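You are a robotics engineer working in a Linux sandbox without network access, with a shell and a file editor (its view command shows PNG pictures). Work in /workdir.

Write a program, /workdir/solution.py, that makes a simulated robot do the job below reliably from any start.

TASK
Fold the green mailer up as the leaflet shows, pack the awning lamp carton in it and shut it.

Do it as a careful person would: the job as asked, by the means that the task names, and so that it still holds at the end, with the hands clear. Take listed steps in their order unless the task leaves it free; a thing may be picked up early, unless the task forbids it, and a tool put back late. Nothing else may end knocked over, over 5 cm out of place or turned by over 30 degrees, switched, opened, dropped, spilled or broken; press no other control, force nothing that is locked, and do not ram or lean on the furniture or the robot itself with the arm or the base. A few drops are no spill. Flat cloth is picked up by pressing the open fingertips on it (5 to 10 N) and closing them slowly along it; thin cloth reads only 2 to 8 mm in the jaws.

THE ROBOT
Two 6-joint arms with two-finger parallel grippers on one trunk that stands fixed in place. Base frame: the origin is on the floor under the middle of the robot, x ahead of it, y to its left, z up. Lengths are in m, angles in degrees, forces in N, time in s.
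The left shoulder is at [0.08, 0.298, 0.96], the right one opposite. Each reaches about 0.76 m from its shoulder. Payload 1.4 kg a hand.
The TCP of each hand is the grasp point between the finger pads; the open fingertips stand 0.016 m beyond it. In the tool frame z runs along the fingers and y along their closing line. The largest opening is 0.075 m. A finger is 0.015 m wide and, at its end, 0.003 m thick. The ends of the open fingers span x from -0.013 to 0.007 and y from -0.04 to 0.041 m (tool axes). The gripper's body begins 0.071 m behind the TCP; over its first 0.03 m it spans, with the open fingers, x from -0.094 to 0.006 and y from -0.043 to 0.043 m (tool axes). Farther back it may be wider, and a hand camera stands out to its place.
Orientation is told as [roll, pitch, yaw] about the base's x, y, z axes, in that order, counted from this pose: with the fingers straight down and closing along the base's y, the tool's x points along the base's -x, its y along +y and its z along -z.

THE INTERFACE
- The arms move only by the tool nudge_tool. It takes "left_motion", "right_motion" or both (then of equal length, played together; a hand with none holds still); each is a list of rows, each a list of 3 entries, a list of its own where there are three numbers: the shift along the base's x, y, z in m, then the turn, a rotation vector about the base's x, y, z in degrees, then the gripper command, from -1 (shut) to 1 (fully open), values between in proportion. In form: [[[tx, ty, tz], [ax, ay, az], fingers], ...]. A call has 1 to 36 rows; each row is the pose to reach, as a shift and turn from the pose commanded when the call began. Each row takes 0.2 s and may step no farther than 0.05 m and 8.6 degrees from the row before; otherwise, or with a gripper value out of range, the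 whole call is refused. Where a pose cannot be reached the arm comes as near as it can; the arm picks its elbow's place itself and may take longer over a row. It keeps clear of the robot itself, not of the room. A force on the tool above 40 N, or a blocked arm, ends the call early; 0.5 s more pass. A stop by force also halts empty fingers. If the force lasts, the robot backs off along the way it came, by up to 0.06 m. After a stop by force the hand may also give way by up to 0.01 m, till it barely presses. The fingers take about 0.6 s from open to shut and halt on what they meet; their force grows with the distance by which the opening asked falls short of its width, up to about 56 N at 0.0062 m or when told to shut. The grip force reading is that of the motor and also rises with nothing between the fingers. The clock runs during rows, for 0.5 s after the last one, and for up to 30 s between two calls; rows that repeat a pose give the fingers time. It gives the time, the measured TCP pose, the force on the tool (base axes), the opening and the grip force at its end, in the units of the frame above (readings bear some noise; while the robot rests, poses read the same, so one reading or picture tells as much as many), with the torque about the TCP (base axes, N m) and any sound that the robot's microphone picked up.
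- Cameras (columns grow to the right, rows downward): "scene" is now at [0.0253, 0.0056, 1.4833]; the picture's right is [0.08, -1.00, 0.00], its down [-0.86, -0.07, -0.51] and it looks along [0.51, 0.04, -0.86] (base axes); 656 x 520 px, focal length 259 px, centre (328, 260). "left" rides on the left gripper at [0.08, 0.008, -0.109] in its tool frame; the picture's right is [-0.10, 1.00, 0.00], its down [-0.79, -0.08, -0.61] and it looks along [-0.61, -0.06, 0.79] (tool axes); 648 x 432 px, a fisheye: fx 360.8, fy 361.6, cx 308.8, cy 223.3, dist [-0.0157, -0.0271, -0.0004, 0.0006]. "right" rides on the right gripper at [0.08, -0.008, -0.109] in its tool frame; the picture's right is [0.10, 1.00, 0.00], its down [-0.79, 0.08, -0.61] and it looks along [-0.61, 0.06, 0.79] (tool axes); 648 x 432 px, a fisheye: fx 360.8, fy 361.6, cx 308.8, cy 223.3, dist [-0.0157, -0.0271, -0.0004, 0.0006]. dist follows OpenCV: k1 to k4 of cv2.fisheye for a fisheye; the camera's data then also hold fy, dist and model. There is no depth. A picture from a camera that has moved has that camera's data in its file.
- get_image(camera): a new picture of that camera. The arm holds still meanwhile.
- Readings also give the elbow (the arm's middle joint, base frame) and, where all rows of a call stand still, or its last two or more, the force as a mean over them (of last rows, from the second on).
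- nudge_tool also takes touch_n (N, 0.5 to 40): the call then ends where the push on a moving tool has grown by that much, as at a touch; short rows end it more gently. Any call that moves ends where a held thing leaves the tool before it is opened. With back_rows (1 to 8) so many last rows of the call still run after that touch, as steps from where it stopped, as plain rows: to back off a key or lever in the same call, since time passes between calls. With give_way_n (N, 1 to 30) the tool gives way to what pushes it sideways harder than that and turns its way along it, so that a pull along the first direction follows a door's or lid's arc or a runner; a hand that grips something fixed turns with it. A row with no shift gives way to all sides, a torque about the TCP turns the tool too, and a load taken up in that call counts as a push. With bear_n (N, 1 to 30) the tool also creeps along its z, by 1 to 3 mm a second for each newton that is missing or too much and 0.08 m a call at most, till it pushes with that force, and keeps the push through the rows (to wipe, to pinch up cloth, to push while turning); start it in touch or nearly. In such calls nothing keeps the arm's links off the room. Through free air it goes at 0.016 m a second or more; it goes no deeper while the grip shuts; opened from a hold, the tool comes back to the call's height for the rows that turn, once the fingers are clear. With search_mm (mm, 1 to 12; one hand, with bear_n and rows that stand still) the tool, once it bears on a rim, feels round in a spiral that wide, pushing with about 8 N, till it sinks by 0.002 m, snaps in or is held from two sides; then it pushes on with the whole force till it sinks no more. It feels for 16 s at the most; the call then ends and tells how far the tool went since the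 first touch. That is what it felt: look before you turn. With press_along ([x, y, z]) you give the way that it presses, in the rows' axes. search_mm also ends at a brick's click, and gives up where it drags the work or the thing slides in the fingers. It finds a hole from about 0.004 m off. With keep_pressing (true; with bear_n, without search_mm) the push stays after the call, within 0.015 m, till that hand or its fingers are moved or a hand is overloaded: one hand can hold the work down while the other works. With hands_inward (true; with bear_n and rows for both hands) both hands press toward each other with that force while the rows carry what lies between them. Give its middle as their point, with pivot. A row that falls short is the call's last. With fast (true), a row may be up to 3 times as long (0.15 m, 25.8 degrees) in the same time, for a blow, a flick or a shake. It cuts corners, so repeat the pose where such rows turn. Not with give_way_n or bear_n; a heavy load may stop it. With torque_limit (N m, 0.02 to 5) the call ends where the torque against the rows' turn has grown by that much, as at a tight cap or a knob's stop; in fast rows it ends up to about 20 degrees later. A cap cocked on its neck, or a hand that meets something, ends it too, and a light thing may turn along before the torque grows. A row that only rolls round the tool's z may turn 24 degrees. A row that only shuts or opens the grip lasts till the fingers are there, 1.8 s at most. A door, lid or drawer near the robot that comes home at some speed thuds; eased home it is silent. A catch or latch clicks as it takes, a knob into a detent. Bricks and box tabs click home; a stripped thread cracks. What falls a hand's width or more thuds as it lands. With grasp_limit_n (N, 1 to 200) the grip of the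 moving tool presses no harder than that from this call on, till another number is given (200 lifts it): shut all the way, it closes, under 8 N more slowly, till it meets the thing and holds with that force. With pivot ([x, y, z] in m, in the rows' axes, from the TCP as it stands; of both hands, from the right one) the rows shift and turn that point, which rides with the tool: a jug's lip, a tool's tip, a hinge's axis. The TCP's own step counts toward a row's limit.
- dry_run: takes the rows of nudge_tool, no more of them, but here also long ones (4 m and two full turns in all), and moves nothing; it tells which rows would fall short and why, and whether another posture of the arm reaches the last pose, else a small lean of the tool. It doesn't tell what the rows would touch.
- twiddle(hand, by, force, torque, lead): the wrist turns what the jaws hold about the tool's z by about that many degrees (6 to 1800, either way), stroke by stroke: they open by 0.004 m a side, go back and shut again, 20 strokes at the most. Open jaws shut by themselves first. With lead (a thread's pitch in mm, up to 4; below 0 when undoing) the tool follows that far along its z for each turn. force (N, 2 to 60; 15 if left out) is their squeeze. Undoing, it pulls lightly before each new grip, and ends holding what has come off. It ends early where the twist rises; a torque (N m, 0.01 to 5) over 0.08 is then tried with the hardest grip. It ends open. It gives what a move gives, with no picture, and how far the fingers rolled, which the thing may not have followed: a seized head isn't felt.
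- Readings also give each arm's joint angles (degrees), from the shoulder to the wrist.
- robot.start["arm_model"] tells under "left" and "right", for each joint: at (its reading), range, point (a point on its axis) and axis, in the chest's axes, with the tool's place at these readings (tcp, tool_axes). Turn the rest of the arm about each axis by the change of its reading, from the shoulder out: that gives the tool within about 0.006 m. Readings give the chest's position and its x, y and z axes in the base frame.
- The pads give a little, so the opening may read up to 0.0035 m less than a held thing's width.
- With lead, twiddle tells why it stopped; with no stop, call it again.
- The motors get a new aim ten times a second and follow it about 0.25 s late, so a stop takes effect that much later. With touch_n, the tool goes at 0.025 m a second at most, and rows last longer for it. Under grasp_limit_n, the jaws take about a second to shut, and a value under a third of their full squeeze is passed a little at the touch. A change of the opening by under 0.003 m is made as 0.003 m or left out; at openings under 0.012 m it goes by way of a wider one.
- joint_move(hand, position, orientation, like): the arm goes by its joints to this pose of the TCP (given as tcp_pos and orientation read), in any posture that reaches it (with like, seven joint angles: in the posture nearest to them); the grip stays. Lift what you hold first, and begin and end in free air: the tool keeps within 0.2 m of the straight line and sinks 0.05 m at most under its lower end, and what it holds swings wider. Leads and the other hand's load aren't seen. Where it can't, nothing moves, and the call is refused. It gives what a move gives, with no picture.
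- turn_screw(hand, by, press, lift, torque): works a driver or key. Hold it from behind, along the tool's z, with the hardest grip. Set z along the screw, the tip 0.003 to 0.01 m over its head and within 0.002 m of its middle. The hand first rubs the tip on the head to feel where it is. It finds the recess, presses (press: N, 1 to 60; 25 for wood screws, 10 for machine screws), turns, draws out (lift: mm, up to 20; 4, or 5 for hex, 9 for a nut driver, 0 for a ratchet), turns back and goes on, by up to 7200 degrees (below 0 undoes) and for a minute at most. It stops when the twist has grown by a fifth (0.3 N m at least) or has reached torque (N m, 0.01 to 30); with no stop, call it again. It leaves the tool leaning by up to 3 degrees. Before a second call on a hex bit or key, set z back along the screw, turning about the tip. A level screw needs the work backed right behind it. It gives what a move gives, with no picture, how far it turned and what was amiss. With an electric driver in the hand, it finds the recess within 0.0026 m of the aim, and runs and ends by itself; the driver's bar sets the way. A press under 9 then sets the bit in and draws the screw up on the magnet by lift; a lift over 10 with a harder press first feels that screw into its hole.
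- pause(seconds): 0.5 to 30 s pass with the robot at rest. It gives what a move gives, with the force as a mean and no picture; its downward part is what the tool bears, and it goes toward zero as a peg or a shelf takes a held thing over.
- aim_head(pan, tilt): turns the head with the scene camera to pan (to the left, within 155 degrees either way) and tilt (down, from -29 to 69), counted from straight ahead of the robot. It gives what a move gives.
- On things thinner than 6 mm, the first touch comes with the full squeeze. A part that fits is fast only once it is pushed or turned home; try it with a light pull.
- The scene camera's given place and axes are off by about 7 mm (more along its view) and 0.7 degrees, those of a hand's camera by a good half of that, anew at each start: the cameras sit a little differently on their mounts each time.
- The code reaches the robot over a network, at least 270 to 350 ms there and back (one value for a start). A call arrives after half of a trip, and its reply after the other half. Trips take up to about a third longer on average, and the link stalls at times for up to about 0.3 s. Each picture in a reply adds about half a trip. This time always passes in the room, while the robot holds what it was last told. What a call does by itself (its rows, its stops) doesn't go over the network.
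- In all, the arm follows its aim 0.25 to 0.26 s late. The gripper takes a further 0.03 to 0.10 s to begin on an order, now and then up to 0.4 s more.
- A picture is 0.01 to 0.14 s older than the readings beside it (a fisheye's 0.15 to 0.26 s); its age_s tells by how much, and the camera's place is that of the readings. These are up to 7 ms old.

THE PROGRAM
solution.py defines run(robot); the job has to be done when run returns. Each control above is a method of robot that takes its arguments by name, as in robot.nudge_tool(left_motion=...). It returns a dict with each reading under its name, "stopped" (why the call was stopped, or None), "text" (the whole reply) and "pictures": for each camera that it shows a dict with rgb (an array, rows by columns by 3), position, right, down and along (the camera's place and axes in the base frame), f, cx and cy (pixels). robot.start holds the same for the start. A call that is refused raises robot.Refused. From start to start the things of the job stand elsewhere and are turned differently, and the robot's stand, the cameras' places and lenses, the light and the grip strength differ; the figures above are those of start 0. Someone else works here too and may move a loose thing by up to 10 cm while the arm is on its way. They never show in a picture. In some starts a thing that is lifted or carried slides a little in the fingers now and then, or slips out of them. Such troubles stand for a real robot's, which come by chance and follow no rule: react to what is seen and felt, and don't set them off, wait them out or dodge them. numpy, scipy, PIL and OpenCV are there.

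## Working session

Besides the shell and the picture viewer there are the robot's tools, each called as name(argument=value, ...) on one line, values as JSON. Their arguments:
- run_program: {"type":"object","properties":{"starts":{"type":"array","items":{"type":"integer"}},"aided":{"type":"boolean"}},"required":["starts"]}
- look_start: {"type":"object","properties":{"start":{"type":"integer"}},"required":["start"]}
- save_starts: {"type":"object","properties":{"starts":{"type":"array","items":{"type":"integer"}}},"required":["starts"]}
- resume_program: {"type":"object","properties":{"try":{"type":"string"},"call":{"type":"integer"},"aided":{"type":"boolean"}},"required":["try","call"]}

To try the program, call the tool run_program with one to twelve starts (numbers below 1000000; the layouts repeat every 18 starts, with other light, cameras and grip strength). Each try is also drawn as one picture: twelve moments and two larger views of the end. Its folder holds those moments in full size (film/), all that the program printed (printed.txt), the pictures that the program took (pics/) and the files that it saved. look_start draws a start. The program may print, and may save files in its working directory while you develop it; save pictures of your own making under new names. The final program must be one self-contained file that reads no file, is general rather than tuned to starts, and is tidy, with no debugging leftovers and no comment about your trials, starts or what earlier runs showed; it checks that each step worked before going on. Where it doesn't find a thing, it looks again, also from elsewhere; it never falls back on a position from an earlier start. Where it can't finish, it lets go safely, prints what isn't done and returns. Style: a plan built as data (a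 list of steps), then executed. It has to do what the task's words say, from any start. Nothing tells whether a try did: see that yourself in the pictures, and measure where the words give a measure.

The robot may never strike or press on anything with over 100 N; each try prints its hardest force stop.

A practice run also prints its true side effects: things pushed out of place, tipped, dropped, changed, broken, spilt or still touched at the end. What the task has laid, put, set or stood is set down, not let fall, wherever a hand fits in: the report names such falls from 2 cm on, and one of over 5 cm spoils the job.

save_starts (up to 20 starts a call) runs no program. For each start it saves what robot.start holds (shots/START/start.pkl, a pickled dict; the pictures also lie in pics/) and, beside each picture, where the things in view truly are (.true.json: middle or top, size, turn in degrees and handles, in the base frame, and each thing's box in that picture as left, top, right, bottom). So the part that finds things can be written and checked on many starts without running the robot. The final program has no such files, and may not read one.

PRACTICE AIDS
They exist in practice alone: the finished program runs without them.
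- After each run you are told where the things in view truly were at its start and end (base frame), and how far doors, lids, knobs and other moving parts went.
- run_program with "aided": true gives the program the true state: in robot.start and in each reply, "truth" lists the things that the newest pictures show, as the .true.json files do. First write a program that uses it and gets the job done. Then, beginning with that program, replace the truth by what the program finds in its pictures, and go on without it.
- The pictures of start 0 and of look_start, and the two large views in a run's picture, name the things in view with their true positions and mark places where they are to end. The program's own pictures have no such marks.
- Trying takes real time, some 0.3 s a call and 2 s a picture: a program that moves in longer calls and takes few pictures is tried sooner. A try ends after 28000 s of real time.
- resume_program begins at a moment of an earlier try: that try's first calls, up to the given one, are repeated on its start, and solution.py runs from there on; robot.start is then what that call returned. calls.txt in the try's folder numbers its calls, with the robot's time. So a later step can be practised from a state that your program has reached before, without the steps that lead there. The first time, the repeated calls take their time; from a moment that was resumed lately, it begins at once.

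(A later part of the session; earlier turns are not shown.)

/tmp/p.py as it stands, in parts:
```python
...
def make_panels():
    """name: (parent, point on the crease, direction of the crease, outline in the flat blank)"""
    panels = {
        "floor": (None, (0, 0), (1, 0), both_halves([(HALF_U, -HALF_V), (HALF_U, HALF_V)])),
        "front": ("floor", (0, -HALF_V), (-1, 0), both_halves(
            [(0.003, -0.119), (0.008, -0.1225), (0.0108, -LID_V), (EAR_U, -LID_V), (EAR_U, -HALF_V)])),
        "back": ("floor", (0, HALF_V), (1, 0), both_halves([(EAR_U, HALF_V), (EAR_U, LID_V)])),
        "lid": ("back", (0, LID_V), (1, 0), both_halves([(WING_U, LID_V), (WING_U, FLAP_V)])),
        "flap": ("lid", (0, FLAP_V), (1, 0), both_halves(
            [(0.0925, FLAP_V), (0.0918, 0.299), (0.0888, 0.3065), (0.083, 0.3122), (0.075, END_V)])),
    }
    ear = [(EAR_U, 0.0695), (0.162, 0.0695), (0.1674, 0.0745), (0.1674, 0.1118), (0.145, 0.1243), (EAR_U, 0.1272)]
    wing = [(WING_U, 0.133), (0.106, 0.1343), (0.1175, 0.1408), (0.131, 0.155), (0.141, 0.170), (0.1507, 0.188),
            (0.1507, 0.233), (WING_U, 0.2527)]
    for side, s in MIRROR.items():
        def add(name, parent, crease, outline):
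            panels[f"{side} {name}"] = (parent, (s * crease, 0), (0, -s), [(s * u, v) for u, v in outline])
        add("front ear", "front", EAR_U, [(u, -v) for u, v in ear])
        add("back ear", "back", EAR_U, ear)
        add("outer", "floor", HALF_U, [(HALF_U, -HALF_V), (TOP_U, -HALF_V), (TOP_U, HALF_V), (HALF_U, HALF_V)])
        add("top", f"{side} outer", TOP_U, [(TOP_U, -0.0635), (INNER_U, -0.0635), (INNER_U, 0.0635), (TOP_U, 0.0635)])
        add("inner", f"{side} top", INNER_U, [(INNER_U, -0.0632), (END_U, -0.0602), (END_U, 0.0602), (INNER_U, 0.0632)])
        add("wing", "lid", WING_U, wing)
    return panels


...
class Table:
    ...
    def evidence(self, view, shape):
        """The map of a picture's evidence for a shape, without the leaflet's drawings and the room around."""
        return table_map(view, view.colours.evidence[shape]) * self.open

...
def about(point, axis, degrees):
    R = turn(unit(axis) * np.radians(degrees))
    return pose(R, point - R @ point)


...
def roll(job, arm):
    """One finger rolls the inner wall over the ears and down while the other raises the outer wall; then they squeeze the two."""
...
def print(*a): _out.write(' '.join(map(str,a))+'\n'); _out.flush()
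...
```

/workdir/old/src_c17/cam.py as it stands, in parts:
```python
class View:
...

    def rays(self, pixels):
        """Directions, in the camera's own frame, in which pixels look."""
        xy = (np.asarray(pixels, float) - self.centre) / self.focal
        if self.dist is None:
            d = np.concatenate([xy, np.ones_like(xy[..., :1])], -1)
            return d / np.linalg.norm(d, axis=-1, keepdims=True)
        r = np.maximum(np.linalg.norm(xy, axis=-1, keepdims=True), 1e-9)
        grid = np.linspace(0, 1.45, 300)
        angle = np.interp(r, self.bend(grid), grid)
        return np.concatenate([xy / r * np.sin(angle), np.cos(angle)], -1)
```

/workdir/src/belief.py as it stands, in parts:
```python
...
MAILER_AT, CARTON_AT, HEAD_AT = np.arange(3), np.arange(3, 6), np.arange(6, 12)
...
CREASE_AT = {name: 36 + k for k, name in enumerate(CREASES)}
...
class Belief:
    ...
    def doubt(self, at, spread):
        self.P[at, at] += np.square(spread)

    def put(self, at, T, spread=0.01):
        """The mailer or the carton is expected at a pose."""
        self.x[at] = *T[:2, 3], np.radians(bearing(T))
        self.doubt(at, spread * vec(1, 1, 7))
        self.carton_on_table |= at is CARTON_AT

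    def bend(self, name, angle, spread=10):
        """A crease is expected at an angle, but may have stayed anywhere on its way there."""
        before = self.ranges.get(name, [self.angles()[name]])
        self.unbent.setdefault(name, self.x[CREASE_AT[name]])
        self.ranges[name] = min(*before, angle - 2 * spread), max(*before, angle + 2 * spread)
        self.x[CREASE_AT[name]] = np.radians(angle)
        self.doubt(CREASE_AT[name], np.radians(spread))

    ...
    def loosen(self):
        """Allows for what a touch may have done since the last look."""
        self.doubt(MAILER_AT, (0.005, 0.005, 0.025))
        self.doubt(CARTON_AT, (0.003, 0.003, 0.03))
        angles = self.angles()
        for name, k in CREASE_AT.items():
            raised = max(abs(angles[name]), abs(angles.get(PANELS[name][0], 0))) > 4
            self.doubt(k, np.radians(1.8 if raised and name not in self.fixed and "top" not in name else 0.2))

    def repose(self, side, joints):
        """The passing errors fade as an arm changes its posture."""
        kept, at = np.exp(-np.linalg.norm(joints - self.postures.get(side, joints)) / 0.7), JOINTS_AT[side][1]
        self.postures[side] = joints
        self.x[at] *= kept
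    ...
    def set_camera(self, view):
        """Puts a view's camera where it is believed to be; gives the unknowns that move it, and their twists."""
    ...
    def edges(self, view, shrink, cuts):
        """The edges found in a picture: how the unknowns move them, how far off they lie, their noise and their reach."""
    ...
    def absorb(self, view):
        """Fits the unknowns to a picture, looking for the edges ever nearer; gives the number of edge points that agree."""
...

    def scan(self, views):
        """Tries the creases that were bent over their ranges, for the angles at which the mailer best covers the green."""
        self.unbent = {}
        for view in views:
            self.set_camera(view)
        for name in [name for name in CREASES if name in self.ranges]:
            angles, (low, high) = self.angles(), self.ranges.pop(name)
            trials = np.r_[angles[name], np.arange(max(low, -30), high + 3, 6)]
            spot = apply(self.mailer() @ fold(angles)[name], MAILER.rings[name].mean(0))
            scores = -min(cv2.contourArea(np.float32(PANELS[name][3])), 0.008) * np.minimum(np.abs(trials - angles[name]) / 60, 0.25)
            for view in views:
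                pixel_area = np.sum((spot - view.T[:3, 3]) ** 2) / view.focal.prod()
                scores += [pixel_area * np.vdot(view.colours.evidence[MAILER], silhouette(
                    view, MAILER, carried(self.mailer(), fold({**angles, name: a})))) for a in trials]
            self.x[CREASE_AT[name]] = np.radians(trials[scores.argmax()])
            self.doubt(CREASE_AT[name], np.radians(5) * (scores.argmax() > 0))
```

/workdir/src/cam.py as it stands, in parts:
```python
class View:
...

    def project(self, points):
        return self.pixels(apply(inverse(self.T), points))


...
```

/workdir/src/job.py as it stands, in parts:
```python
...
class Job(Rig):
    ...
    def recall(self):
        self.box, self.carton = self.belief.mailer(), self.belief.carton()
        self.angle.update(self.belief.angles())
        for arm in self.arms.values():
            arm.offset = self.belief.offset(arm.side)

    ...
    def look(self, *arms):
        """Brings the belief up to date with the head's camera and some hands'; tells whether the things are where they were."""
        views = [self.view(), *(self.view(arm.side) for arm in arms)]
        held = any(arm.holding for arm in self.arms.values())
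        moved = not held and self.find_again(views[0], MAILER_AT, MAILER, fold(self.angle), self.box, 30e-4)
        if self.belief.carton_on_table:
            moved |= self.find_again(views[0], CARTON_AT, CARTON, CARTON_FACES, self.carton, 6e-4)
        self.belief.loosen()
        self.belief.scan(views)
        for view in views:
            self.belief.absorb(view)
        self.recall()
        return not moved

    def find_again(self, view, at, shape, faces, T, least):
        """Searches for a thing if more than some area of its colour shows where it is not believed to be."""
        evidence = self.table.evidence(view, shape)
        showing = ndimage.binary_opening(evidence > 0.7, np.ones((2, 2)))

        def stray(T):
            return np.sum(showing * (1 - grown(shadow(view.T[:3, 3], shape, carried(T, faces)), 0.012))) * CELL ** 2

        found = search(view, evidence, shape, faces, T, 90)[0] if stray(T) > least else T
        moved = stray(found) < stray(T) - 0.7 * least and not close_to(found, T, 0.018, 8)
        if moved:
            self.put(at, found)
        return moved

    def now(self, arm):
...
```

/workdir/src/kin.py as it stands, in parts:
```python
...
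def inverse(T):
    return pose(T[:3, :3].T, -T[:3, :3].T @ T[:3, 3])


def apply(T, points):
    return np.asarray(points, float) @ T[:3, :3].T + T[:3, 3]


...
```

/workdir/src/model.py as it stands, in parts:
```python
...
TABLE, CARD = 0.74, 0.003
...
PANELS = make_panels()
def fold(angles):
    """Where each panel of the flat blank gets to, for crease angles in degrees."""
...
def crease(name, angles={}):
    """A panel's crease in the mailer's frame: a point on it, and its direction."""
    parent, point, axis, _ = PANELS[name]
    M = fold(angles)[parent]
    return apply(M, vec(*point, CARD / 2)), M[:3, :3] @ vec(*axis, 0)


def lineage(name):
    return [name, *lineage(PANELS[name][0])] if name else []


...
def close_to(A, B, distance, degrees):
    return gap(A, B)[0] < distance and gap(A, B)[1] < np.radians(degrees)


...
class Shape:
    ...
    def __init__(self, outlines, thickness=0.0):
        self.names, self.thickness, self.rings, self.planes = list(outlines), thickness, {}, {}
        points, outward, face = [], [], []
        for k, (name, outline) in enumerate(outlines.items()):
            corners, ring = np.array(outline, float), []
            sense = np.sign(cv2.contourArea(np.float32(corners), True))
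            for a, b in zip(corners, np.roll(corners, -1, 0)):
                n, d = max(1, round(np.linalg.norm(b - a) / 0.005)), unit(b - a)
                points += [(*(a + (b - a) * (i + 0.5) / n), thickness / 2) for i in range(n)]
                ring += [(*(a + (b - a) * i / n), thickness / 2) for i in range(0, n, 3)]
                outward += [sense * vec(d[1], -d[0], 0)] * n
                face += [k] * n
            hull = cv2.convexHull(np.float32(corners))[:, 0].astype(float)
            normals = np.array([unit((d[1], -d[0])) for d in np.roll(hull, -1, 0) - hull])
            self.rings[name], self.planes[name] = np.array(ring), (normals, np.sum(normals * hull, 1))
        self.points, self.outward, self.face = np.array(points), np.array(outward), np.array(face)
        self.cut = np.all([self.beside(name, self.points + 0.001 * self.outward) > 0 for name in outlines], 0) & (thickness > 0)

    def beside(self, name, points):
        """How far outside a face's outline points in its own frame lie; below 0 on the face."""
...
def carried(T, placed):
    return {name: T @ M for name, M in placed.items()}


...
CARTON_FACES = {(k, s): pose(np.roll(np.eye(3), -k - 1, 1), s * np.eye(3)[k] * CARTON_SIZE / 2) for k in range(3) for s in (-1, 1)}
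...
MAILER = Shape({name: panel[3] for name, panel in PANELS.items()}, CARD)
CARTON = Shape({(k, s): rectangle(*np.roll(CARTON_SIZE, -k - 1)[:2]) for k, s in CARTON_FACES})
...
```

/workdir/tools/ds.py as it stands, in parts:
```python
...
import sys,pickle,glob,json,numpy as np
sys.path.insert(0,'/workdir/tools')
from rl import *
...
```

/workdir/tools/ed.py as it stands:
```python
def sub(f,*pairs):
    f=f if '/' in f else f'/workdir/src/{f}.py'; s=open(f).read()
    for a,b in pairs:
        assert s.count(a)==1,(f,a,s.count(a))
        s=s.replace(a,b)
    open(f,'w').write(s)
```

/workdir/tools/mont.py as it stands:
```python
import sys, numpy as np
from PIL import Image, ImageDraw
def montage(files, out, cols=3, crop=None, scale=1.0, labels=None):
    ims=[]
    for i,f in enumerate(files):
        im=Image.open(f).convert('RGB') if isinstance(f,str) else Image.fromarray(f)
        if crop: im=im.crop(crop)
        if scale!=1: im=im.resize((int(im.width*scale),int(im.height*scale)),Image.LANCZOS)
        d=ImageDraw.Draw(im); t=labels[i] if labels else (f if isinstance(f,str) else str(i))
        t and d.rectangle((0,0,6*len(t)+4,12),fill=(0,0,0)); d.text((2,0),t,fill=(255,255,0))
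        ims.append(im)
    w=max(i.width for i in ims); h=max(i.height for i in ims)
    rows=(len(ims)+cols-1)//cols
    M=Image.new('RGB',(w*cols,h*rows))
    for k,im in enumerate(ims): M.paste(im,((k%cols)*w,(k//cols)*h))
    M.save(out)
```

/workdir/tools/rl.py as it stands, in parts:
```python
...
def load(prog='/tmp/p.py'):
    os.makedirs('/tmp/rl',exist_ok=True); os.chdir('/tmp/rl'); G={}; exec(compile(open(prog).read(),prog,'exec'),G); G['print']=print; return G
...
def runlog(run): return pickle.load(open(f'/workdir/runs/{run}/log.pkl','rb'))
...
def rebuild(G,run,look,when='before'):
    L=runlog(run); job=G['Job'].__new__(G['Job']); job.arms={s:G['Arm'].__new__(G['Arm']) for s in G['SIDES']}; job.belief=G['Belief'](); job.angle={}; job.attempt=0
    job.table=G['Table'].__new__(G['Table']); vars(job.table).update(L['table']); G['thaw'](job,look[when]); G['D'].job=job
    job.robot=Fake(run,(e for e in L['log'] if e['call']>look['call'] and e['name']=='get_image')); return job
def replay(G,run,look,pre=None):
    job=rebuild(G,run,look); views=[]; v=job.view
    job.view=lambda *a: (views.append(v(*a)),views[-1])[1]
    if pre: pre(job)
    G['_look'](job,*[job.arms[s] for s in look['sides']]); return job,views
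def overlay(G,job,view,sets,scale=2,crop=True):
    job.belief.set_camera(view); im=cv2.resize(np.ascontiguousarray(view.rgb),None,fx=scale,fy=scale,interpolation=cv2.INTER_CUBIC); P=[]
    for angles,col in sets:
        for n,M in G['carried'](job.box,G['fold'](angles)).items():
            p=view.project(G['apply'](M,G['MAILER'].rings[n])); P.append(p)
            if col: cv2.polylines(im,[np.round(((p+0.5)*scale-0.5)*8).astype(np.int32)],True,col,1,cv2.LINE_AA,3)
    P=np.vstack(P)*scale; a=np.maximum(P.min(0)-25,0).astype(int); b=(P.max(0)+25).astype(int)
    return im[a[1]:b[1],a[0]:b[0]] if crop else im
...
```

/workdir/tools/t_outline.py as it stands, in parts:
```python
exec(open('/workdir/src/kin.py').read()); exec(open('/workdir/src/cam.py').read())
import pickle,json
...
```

```bash
cd /workdir; cp -r src /tmp/w/src042; cat > /tmp/w/e1.py <<'E'
import sys; sys.path.insert(0,'/workdir/tools')
from ed import sub
sub('src/model.py',
("""        points, outward, face = [], [], []
        for k, (name, outline) in enumerate(outlines.items()):
            corners, ring = np.array(outline, float), []
""","""        points, outward, face, middles = [], [], [], {}
        for k, (name, outline) in enumerate(outlines.items()):
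            corners, ring, middles[name] = np.array(outline, float), [], []
"""),
("""                points += [(*(a + (b - a) * (i + 0.5) / n)""","""                middles[name] += [len(points) + min(i + 1, n - 1) for i in range(0, n, 3)]
                points += [(*(a + (b - a) * (i + 0.5) / n)"""),
("""for name in outlines], 0) & (thickness > 0)
""","""for name in outlines], 0) & (thickness > 0)
        self.ring_cut = {name: self.cut[middles[name]] for name in outlines}
"""))
sub('src/cam.py',
("""    def project(self, points):""","""    def rays(self, pixels):
        \"\"\"The directions in the camera's own frame in which pixels look.\"\"\"
        flat, angles = (pixels - self.centre) / self.focal, np.linspace(0, 1.45, 60)
        r = np.linalg.norm(flat, axis=-1, keepdims=True) + 1e-9
        angle = np.arctan(r) if self.dist is None else np.interp(r, self.bend(angles), angles)
        return np.concatenate([flat / r * np.sin(angle), np.cos(angle)], -1)

    def project(self, points):"""))
s=open('src/sight.py').read()
s+='''

class Canvas:
    """A picture at a coarse scale, on which the mailer's faces are drawn to see how well they explain it:
    they should cover the green, and their cut edges should lie on edges."""

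    def __init__(self, view):
        def coarse(image):
            return cv2.resize(image, None, fx=1 / self.scale, fy=1 / self.scale, interpolation=cv2.INTER_AREA)

        def slope(image):
            return np.hypot(cv2.Sobel(image, -1, 1, 0), cv2.Sobel(image, -1, 0, 1)) / 8

        self.view, self.scale = view, 2 if view.side else 1
        r, g, _ = cv2.split(cv2.GaussianBlur(coarse(np.float32(view.rgb)), (0, 0), 0.6))
        green, near = coarse(view.colours.evidence[MAILER]), np.ones((3, 3))
        within = cv2.erode(cv2.morphologyEx(np.float32(green > 0.4), cv2.MORPH_CLOSE, np.ones((5, 5))), near)
        line = np.clip(np.maximum(slope(np.log(g + 10)) / 0.1, slope((g - r) / (g + r + 12)) / 0.055), 0, 1)
        rim = cv2.dilate(np.float32(green > 0.4), near) * cv2.dilate(np.float32(green < -0.15), near)
        self.for_face, self.for_cut = 0.025 * green, (0.44 * (line - 0.6) * within + 0.15 * rim) / self.scale
        self.rays = np.float32(view.rays((np.dstack(np.indices(green.shape)[::-1]) + 0.5) * self.scale - 0.5))

    def outline(self, name, M):
        """A placed face's outline on the canvas, which of its pieces are cut edges, and its plane."""
        M = inverse(self.view.T) @ M
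        ring = apply(M, MAILER.rings[name])
        pixels = np.clip((self.view.pixels(ring) + 0.5) / self.scale - 0.5, -3000, 3000) if ring[:, 2].max() > 0 else 0 * ring[:, :2] - 9
        return pixels, MAILER.ring_cut[name], np.float32(M[:3, 2] / (M[:3, 2] @ ring[0] + 1e-9))

    def scores(self, placed, moving, turns):
        """How well the mailer explains the picture, for each of some turns of some of its faces."""
        trials = [[self.outline(name, T @ placed[name]) for name in moving] for T in turns]
        pixels, size = np.vstack([outline[0] for trial in trials for outline in trial]), np.array(self.rays.shape[1::-1])
        low, high = np.clip(pixels.min(0) - 2, 0, size - 1).astype(int), np.clip(pixels.max(0) + 3, 1, size).astype(int)
        rays, for_face, for_cut = (image[low[1]:high[1], low[0]:high[0]].copy() for image in (self.rays, self.for_face, self.for_cut))

        def draw(outlines, *layers):
            covered, cut, nearness = (layer.copy() for layer in layers)
            for pixels, is_cut, plane in outlines:
                ring, marks = np.int32(np.round((pixels - low) * 8)), np.zeros(covered.shape, np.uint8)
                covered |= cv2.fillPoly(marks, [ring], 1, shift=3)
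                cv2.polylines(marks, list(np.stack([ring, np.roll(ring, -1, 0)], 1)[is_cut]), False, 2, 2, shift=3)
                near = np.maximum(cv2.transform(rays, plane[None]), 1e-3)
                front = marks * (near * np.float32(0.996 + 0.004 * marks) > nearness)
                cv2.copyTo(near, front, nearness)
                cv2.copyTo(marks >> 1, front, cut)
            return covered, cut, nearness

        blank = np.zeros(for_face.shape, np.uint8)
        still = draw([self.outline(name, M) for name, M in placed.items() if name not in moving], blank, blank, np.float32(blank))
        return np.array([np.vdot(for_face, covered) + np.vdot(for_cut, cut) for covered, cut, _ in (draw(trial, *still) for trial in trials)])
'''
open('src/sight.py','w').write(s)
s=open('src/belief.py').read()
s=s[:s.index("    def scan(self, views):")]+'''    def scan(self, canvases, prior, spread):
        """Tries the creases that are raised or in question at other angles; gives those that fit better there."""
        angles, jumps = self.angles(), {}
        for name in self.ranges.keys() | self.raised():
            pass
        return jumps
'''
s=s[:s.index("    def scan(self, canvases")]+'''    def scan(self, canvases, expected):
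        """Tries the creases that are raised or in question at other angles; gives those that fit better there."""
        angles, jumps = self.angles(), {}
        for name in (name for name in CREASES if (name in self.ranges or self.raised(name)) and "top" not in name):
            mean, spread = expected[name]
            trials = np.r_[angles[name], np.arange(*self.ranges.get(name, (mean - 24, mean + 25)), 4)]
            placed, moving = carried(self.mailer(), fold(angles)), [face for face in PANELS if name in lineage(face)]
            point, axis = crease(name, angles)
            turns = [self.mailer() @ about(point, axis, a - angles[name]) @ inverse(self.mailer()) for a in trials]
            rings = np.vstack([apply(placed[face], MAILER.rings[face]) for face in moving])
            scores = np.array([5e3 * min(apply(T, rings)[:, 2].min() - TABLE + 0.004, 0) for T in turns])
            scores -= np.minimum(((trials - mean) / (spread + 3)) ** 2 / 2, 3 if name in self.ranges else 9)
            scores += sum(canvas.scores(placed, moving, turns) for canvas in canvases)
            if abs(trials[scores.argmax()] - angles[name]) > 4 and scores.max() > scores[0] + 1:
                angles[name] = jumps[name] = trials[scores.argmax()]
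        return jumps

    def fit(self, canvases):
        """Fits the unknowns to some pictures, anew where a crease turns out to stand otherwise. Gives how well they then fit."""
        x, P = self.x.copy(), self.P.copy()
        expected = {name: np.degrees([x[k], np.sqrt(P[k, k])]) for name, k in CREASE_AT.items()}
        for scans_left in (2, 1, 0):
            self.x, self.P = x.copy(), P.copy()
            for canvas in canvases:
                self.absorb(canvas.view)
            for canvas in canvases:
                self.set_camera(canvas.view)
            jumps = self.scan(canvases, expected) if scans_left else {}
            for name, angle in jumps.items():
                k = CREASE_AT[name]
                x[k], P[k], P[:, k], P[k, k] = np.radians(angle), 0, 0, np.radians(3.5) ** 2
            if not jumps:
                break
        self.ranges, self.unbent = {}, {}
        return sum(canvas.scores(carried(self.mailer(), fold(self.angles())), PANELS, [np.eye(4)])[0] for canvas in canvases)
'''
open('src/belief.py','w').write(s)
sub('src/belief.py',
('''        angles = self.angles()
        for name, k in CREASE_AT.items():
            raised = max(abs(angles[name]), abs(angles.get(PANELS[name][0], 0))) > 4
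            self.doubt(k, np.radians(1.8 if raised and name not in self.fixed and "top" not in name else 0.2))
''','''        for name, k in CREASE_AT.items():
            self.doubt(k, np.radians(1.8 if self.raised(name) and "top" not in name else 0.2))

    def raised(self, name):
        """Whether a crease, or the one that it hangs on, is bent and free."""
        angles = self.angles()
        return max(abs(angles[name]), abs(angles.get(PANELS[name][0], 0))) > 4 and name not in self.fixed
'''))
sub('src/job.py',
('''        views = [self.view(), *(self.view(arm.side) for arm in arms)]
        held = any(arm.holding for arm in self.arms.values())
        moved = not held and self.find_again(views[0], MAILER_AT, MAILER, fold(self.angle), self.box, 30e-4)
        if self.belief.carton_on_table:
            moved |= self.find_again(views[0], CARTON_AT, CARTON, CARTON_FACES, self.carton, 6e-4)
        self.belief.loosen()
        self.belief.scan(views)
        for view in views:
            self.belief.absorb(view)
        self.recall()
        return not moved

    def find_again(self, view, at, shape, faces, T, least):
        """Searches for a thing if more than some area of its colour shows where it is not believed to be."""''',
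'''        views = [self.view(), *(self.view(arm.side) for arm in arms)]
        canvases, held = list(map(Canvas, views)), any(arm.holding for arm in self.arms.values())
        mailer = [] if held else self.find_again(views[0], MAILER, fold(self.angle), self.box, 30e-4)
        carton = self.find_again(views[0], CARTON, CARTON_FACES, self.carton, 6e-4) if self.belief.carton_on_table else []
        for T in carton:
            self.put(CARTON_AT, T)
        self.belief.loosen()
        guesses = [self.belief]
        for T in mailer:
            guesses.append(copy.deepcopy(self.belief))
            guesses[-1].put(MAILER_AT, T)
        self.belief = max(guesses, key=lambda belief: belief.fit(canvases))
        self.recall()
        return self.belief is guesses[0] and not carton

    def find_again(self, view, shape, faces, T, least):
        """Where else a thing may be, if more than some area of its colour shows where it is not believed to be."""'''),
('''        moved = stray(found) < stray(T) - 0.7 * least and not close_to(found, T, 0.018, 8)
        if moved:
            self.put(at, found)
        return moved
''','''        return [found] if stray(found) < stray(T) - 0.7 * least and not close_to(found, T, 0.018, 8) else []
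'''))
E
python3 /tmp/w/e1.py; head -12 src/kin.py; cat src/head.py; cat tools/bx.sh tools/build.sh tools/final.sh
```

```text
import re
from collections import namedtuple

import cv2
import numpy as np
from scipy import ndimage
from scipy.spatial.transform import Rotation

SIDES = ("left", "right")
MIRROR = {"left": -1.0, "right": 1.0}
DOWN = np.diag([-1.0, 1.0, -1.0])
WRIST_TO_TCP = np.array([0.044, 0.0, 0.1663])
"""Folds the mailer up, packs the carton in it and shuts it."""
#!/bin/bash
# usage: bx.sh out.py [extra files...] : development build
o=$1; shift; cd /workdir; cat src/{kin,cam,model,body,sight,belief,mount,table,motion,job,route,hands,folds,lid,carton,plan}.py exp/dev.py "$@" > $o
#!/bin/bash
cd /workdir; cat "$@" > solution.py; python3 -c "import ast;ast.parse(open('solution.py').read())"
#!/bin/bash
# the finished program -> $1
cd /workdir; cat src/{head,kin,cam,model,body,sight,belief,mount,table,motion,job,route,hands,folds,lid,carton,plan}.py | grep -v '^ *\(if .*: \)\?trace(' > $1
```

```bash
cd /workdir; sed -i 's/^import re$/import copy\nimport re/' src/kin.py; tools/bx.sh /tmp/p.py; cat > tools/seq.py <<'E'
"""seq.py RUN... : replays the looks of real runs in order with /tmp/p.py, carrying the new crease estimates along"""
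import sys,time; sys.path.insert(0,'/workdir/tools')
from rl import *
G=load(); AT=G['CREASE_AT']; tot=np.zeros(5)
for run in sys.argv[1:]:
    L=runlog(run); last=mine=None; lines=[]; t0=time.process_time(); n=0
    for look in L['looks']:
        if look['angles'].get('back',0)<15 and not os.environ.get('ALL'): continue
        old=rebuild(G,run,look,'after')
        def pre(job):
            b=job.belief
            if last is not None:
                for name,k in AT.items():
                    if name not in b.fixed and abs(b.x[k]-last.x[k])<1e-9:
                        if name in b.ranges: b.ranges[name]=tuple(np.array(b.ranges[name])+np.degrees(mine.x[k]-b.x[k]))
                        b.x[k]=mine.x[k]
                    elif name=='front' and b.x[k]>1.2 and last.x[k]<0.3:
                        b.x[k]=np.radians(88)
                        for s in G['SIDES']: b.bend(s+' front ear',-12,16)
                b.x[:3]+=mine.x[:3]-last.x[:3]
            job.recall()
        job,views=replay(G,run,look,pre); last,mine=old.belief,job.belief; n+=1
        fresh=[k for k,c in look['when'].items() if c>look['call'] and 'top' not in k and k not in mine.fixed]
        e=lambda j:{k:j.angle[k]-look['angles'][k] for k in fresh}
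        new,was=e(job),e(old); tot+=[len(fresh),sum(abs(v)>8 for v in was.values()),sum(abs(v)>8 for v in new.values()),sum(abs(v)>16 for v in was.values()),sum(abs(v)>16 for v in new.values())]
        bad=' '.join(f"{G['ABBR'][k]}:{job.angle[k]:.0f}/{look['angles'][k]:.0f}" for k,v in new.items() if abs(v)>(6 if k in('front','back','lid') else 11))
        if bad: lines.append(f"{look['call']}{''.join(s[0] for s in look['sides'])} {bad}")
    print(run,f'{(time.process_time()-t0)/max(n,1):.1f}s/look',' | '.join(lines),flush=True)
print('n, >8 old new, >16 old new',tot)
E
export OMP_NUM_THREADS=1 OPENBLAS_NUM_THREADS=1; (timeout 570 python3 tools/seq.py 042_start{0,2,4,6,8,13} > /tmp/w/a.txt 2>&1 & timeout 570 python3 tools/seq.py 042_start{1,3,5,7,10,15} > /tmp/w/b.txt 2>&1; wait); cat /tmp/w/a.txt /tmp/w/b.txt | cut -c1-900
```

```text
042_start0 0.7s/look 200l LFE:-39/-4 | 204r LFE:-27/-4 | 212r LFE:-18/-4 RFE:90/-38 | 215r RFE:82/-38 | 221r RFE:82/-40 | 228r RFE:82/-39 | 233r RFE:58/-39 | 237l RFE:58/-39 | 245l RFE:34/-38 | 248l RFE:18/-37 | 255l RFE:19/-36 | 258l RFE:35/-36 | 267r RFE:59/-36
042_start2 0.6s/look 201r RFE:-12/-33 | 235l LFE:-25/-5 | 239r LFE:-25/-5 | 248r LFE:-16/-4 | 510l lid:85/92
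042_start4 0.7s/look 198r RFE:-12/-38 | 257l front:82/88
042_start6 0.7s/look 
042_start8 0.7s/look 
042_start13 0.6s/look 
n, >8 old new, >16 old new [2127.  219.   22.  167.   17.]
042_start1 0.7s/look 192l LFE:-12/-38 | 201r RFE:-36/-6 | 205l RFE:-24/-6 | 213l LFE:-1/-37 | 216l LFE:-26/-37 | 280r lid:-7/-1
042_start3 0.7s/look 228r RFE:-12/-36
042_start5 0.6s/look 216l LFE:-39/-3 | 220r LFE:-30/-4 | 228r LFE:-22/-4 RFE:83/-38 | 231r RFE:84/-38 | 237r RFE:83/-41 | 244r RFE:84/-40 | 249r RFE:64/-40 | 252r RFE:88/-40 | 257r RFE:87/-40 | 261 RFE:87/-40 | 264lr RFE:87/-40 | 269r RFE:87/-40 | 274r RFE:79/-32 | 278l RFE:79/-32 | 287l RFE:59/-31 | 290l RFE:35/-31 | 298l RFE:23/-31 | 301l front:73/80 RFE:22/-31
042_start7 0.7s/look 
042_start10 0.8s/look 214l LFE:-19/-4 | 278l front:72/79 | 281l front:72/79 | 305r RI:88/72 | 308r LBE:99/82 RI:82/71 | 323r LBE:103/83 RBE:103/88 RI:98/76 | 327 RBE:103/87 RI:95/67 | 330lr RBE:97/86 RFE:106/89 RI:81/65 | 335r RBE:97/86 RFE:106/89 RI:79/65 | 340r RBE:97/86 RFE:106/89 RI:78/65 | 343r RBE:97/86 RFE:106/89 RI:77/65 | 348r RBE:97/86 RFE:106/88 RI:76/65 | 352 RBE:97/86 RFE:106/88 RI:76/65 | 365r RFE:107/88 | 378r RBE:110/87 | 383r RBE:110/77 RFE:91/118 | 386r RBE:94/77 | 404 back:54/41 | 409lr lid:-9/-0 RI:45/57
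042_start15 0.9s/look 191r RFE:-12/-27 | 250l LFE:-21/-4 | 254r LFE:-21/-4 | 266r LFE:-20/-4 | 272r LFE:-20/-4 | 308l LI:-7/15 | 317r LI:-7/15 | 332r LI:-7/15 RI:-1/85 | 335r LI:-7/15 RO:82/51 RBE:73/87 RFE:66/89 RI:-20/68 | 349r LI:-7/15 RO:88/36 RI:-12/56 | 353 LI:-7/15 back:84/40 RO:72/39 RI:-12/55 | 356lr RO:73/39 RI:-61/55 | 361r RO:80/39 RBE:73/90 RI:-61/55 | 364r RO:81/39 RBE:65/90 RI:-61/55 | 368r RO:81/39 RBE:55/90 RI:-62/55 | 373r RO:81/39 RBE:55/90 RI:-70/55 | 377l RO:82/39 RBE:54/90 RI:-63/55 | 382l RO:82/39 RBE:54/90 RI:-65/55 | 385l RO:80/39 RBE:53/90 RI:-60/55 | 394r RO:93/35 RBE:53/90 RI:-83/55 | 408r RO:93/39 RBE:57/90 RI:-108/54 | 411r LBE:87/75 RO:93/37 RBE:57/90 RI:-107/54 | 425r LBE:89/75 RO:93/39 RBE:57/90 RI:-109/54
n, >8 old new, >16 old new [2709.  308.  137.  235.   95.]
```

```bash
cd /workdir; python3 - <<'E'
import sys; sys.path.insert(0,'/workdir/tools')
from ed import sub
sub('tools/seq.py',("""                    elif name=='front'""","""                    elif name in b.ranges and name!='front' and name in b.unbent:
                        a=np.degrees(mine.x[k]); b.ranges[name]=min(b.ranges[name][0],a-8),max(b.ranges[name][1],a+8)
                    elif name=='front'"""),
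("        if bad: lines","        if str(look['call']) in os.environ.get('SHOW','').split():\n            for v in views: ims.append(fit(overlay(G,job,v,[({**job.angle,**look['angles']},(0,255,255)),(job.angle,(255,0,0))],4 if v.side is None else 2),660,440)); labels.append(f\"{run} {look['call']} {v.side}\")\n        if bad: lines"),
("tot=np.zeros(5)","tot=np.zeros(5); ims=[]; labels=[]"),
("print('n, >8","if ims: montage(ims,'/workdir/out/m.png',cols=2,labels=labels)\nprint('n, >8"))
E
export OMP_NUM_THREADS=1 OPENBLAS_NUM_THREADS=1; SHOW="200 212" timeout 570 python3 tools/seq.py 042_start0 | cut -c1-600
```

```text
042_start0 0.7s/look 200l LFE:-39/-4 | 204r LFE:-27/-4 | 212r LFE:-18/-4
n, >8 old new, >16 old new [423.  26.   4.  20.   2.]
```

View /workdir/out/m.png

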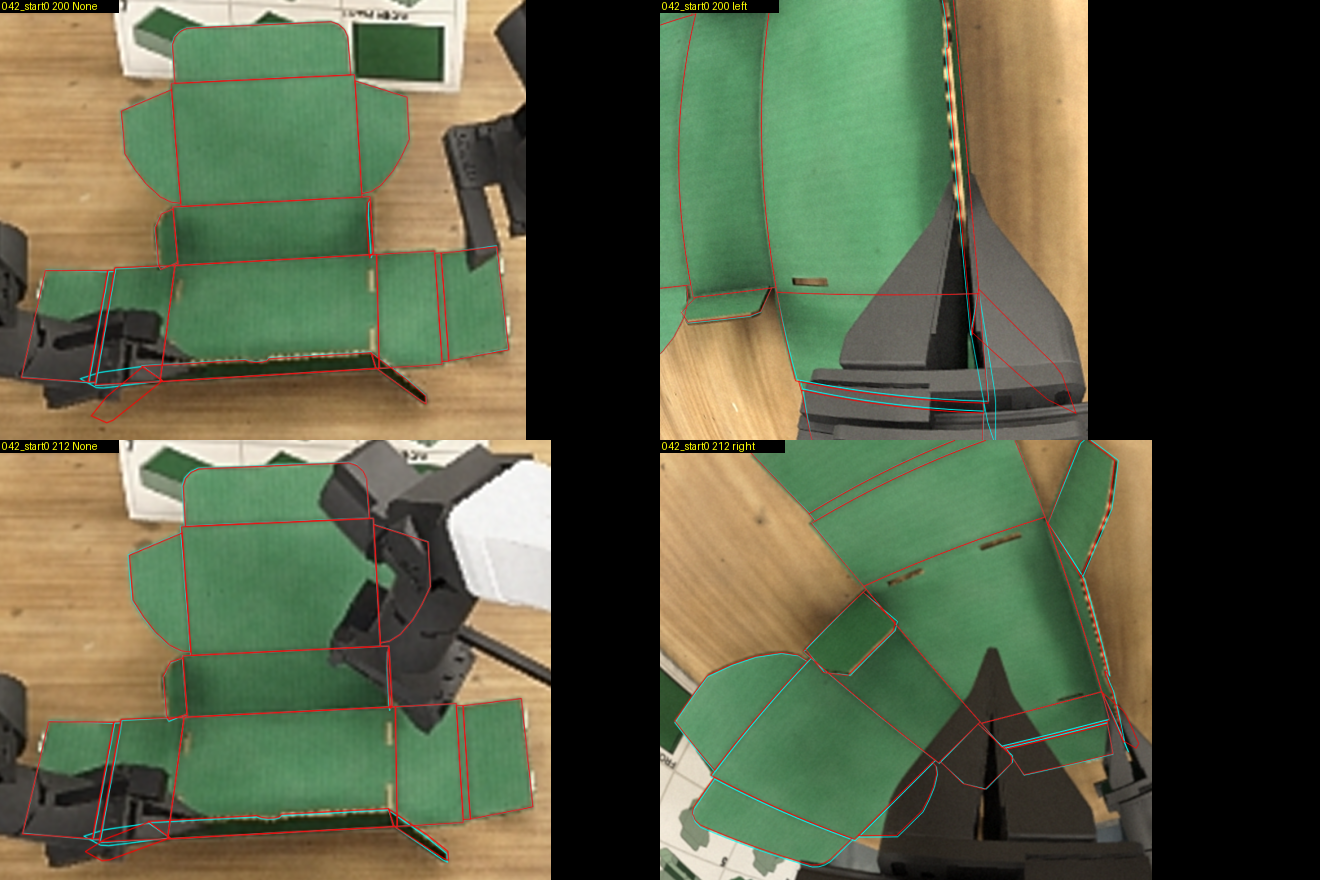

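```bash
cd /workdir; export OMP_NUM_THREADS=1 OPENBLAS_NUM_THREADS=1; SHOW="332 335 356" timeout 570 python3 tools/seq.py 042_start15 | cut -c1-300; grep -n "STAGE 8" -A42 runs/042_start15/log.txt | cut -c1-200
```

```text
042_start15 0.9s/look 191r RFE:-12/-27 | 250l LFE:-21/-4 | 254r LFE:-21/-4 | 266r LFE:-20/-4 | 272r LFE:-20/-4 | 308l LI:1/15 | 317r LI:1/15 | 332r LI:1/15 RI:-1/85 | 335r LI:2/15 RO:81/51 RBE:73/87 RI:-22/68 | 349r LI:2/15 RO:80/36 RI:-22/56 | 353 LI:2/15 back:84/40 RO:79/39 RI:-23/55 | 356lr RO:79
n, >8 old new, >16 old new [576.  95.  75.  72.  56.]
185:STAGE 8 roll the far side wall in
186-== stand_back l [307] 575s @477,169,-89  LO=46 LBE=91 LFE=90
187-      option 21 0.003
188-    look 308 l [364,193] box[-2,-13]+1 carton[-2,2]-1  
189-  pinched [312] 585s @477,168,-90 l[-112,48,35]w2 r[31,-88,43]w3 
190-  stands (90, 88, 36) [313] 590s @477,168,-90 l[-114,4,18]w2 r[31,-88,43]w3 back=89
191-== set_front r [313] 590s @477,168,-90  
192-  upright 13 [314] 591s @477,168,-90 l[-114,5,18]w2 r[31,-79,43]w3 front=92
193-  let go [315] 593s @477,168,-90 l[-114,5,18]w2 r[53,-71,116]w30 
194-== ease_back l [315] 593s @477,168,-90  
195-  eased 3.0 [316] 594s @480,169,-91 l[-113,7,21]w2 r[59,-76,118]w30 back=86
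196-== lock_wall r [316] 594s @480,169,-91  
197-    look 317 r [436,176] box[-4,-14]+0 carton[-3,2]+1 RI:19/14 
198-  over [320] 608s @478,172,-92 l[-111,7,22]w2 r[76,-15,77]w57 RO=90 RFE=92 RI=36 RT=36
199-  half [321] 610s @477,173,-92 l[-110,8,22]w2 r[81,-14,49]w42 RI=53 RT=71
200-  squeezed [322] 615s @478,172,-92 l[-110,7,22]w2 r[98,-19,10]w9 RI=112 RT=68
201-  seat 0 [323] 618s @477,172,-92 l[-110,8,22]w2 r[100,-20,8]w9 
202-  seat 1 [324] 621s @477,172,-92 l[-110,8,22]w2 r[98,-19,9]w9 
203-  seat 2 [326] 625s @476,171,-92 l[-111,8,22]w2 r[99,-20,9]w9 
204-  seat 3 [327] 628s @476,171,-92 l[-111,8,22]w2 r[97,-20,12]w9 
205-  seat 4 [329] 633s @475,171,-93 l[-111,7,22]w2 r[96,-17,13]w9 
206-  seat 5 [330] 636s @475,170,-93 l[-111,7,21]w2 r[94,-15,17]w9 
207-lock_wall: the right tabs have not clicked
208-    look 332 r [340,327] box[-3,-13]+0 carton[-2,2]+1 RI:19/85 RT:7/48 
209-== lock_wall r [334] 640s @474,170,-93  RO=84 RFE=89 RI=85 RT=48
210-    look 335 r [259,255] box[-3,-13]+0 carton[-3,2]+1 RO:85/51 RI:13/68 RT:6/39 
211-  pinched [339] 651s @474,170,-93 l[-111,8,21]w2 r[112,-33,60]w6 RO=28 RBE=77 RI=72 RT=52
212-  seat 0 [340] 654s @474,170,-93 l[-111,7,21]w2 r[102,-33,60]w7 RO=37 RBE=96 RI=76 RT=49
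213-  seat 1 [341] 657s @474,170,-93 l[-111,7,21]w2 r[102,-33,60]w7 
214-  seat 2 [343] 662s @474,170,-93 l[-111,7,21]w2 r[97,-27,22]w0 front=88 RO=32 RBE=90 RFE=83 RI=66 RT=36
215-  seat 3 [344] 665s @474,170,-93 l[-111,7,21]w2 r[101,-30,17]w0 front=82 RFE=73
216-  seat 4 [346] 669s @474,169,-93 l[-112,7,21]w2 r[108,-34,13]w0 front=77 RFE=66 RI=61 RT=33
217-  seat 5 [347] 672s @474,169,-93 l[-111,7,21]w2 r[107,-31,13]w0 front=74
218-lock_wall: the right tabs have not clicked
219-    look 349 r [185,244] box[-4,-13]+0 carton[-3,3]+1 RO:86/36 RFE:86/70 RI:12/56 RT:5/30 
220-roll the far side wall in: lock_wall has not worked
221-  RECOVER [351] 676s @474,169,-93 l[-112,7,21]w2 r[105,-35,66]w16 RO=36 RFE=70 RI=56 RT=30
222-    look 353  [318] box[48,-13]+1 carton[42,-20]+1 back:84/40 front:91/76 RO:89/39 RBE:84/90 RFE:87/70 RI:12/55 RT:5/30 MOVED
223-    look 356 lr [231,260,103] box[48,-11]+1 carton[42,-14]+0 LO:22/45 LBE:52/91 front:87/76 RO:112/39 RBE:84/90 RFE:87/70 RI:12/55 RT:5/30 
224-== hold_front r [359] 690s @472,168,-92  back=40
225-      option 16 0.002
226-    look 361 r [180,131] box[9,-15]+1 carton[7,1]+0 LO:23/45 LBE:52/91 back:52/40 RO:112/39 RBE:84/90 RFE:87/70 RI:12/55 RT:5/30 MOVED
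227-hold_front: something has been moved
```

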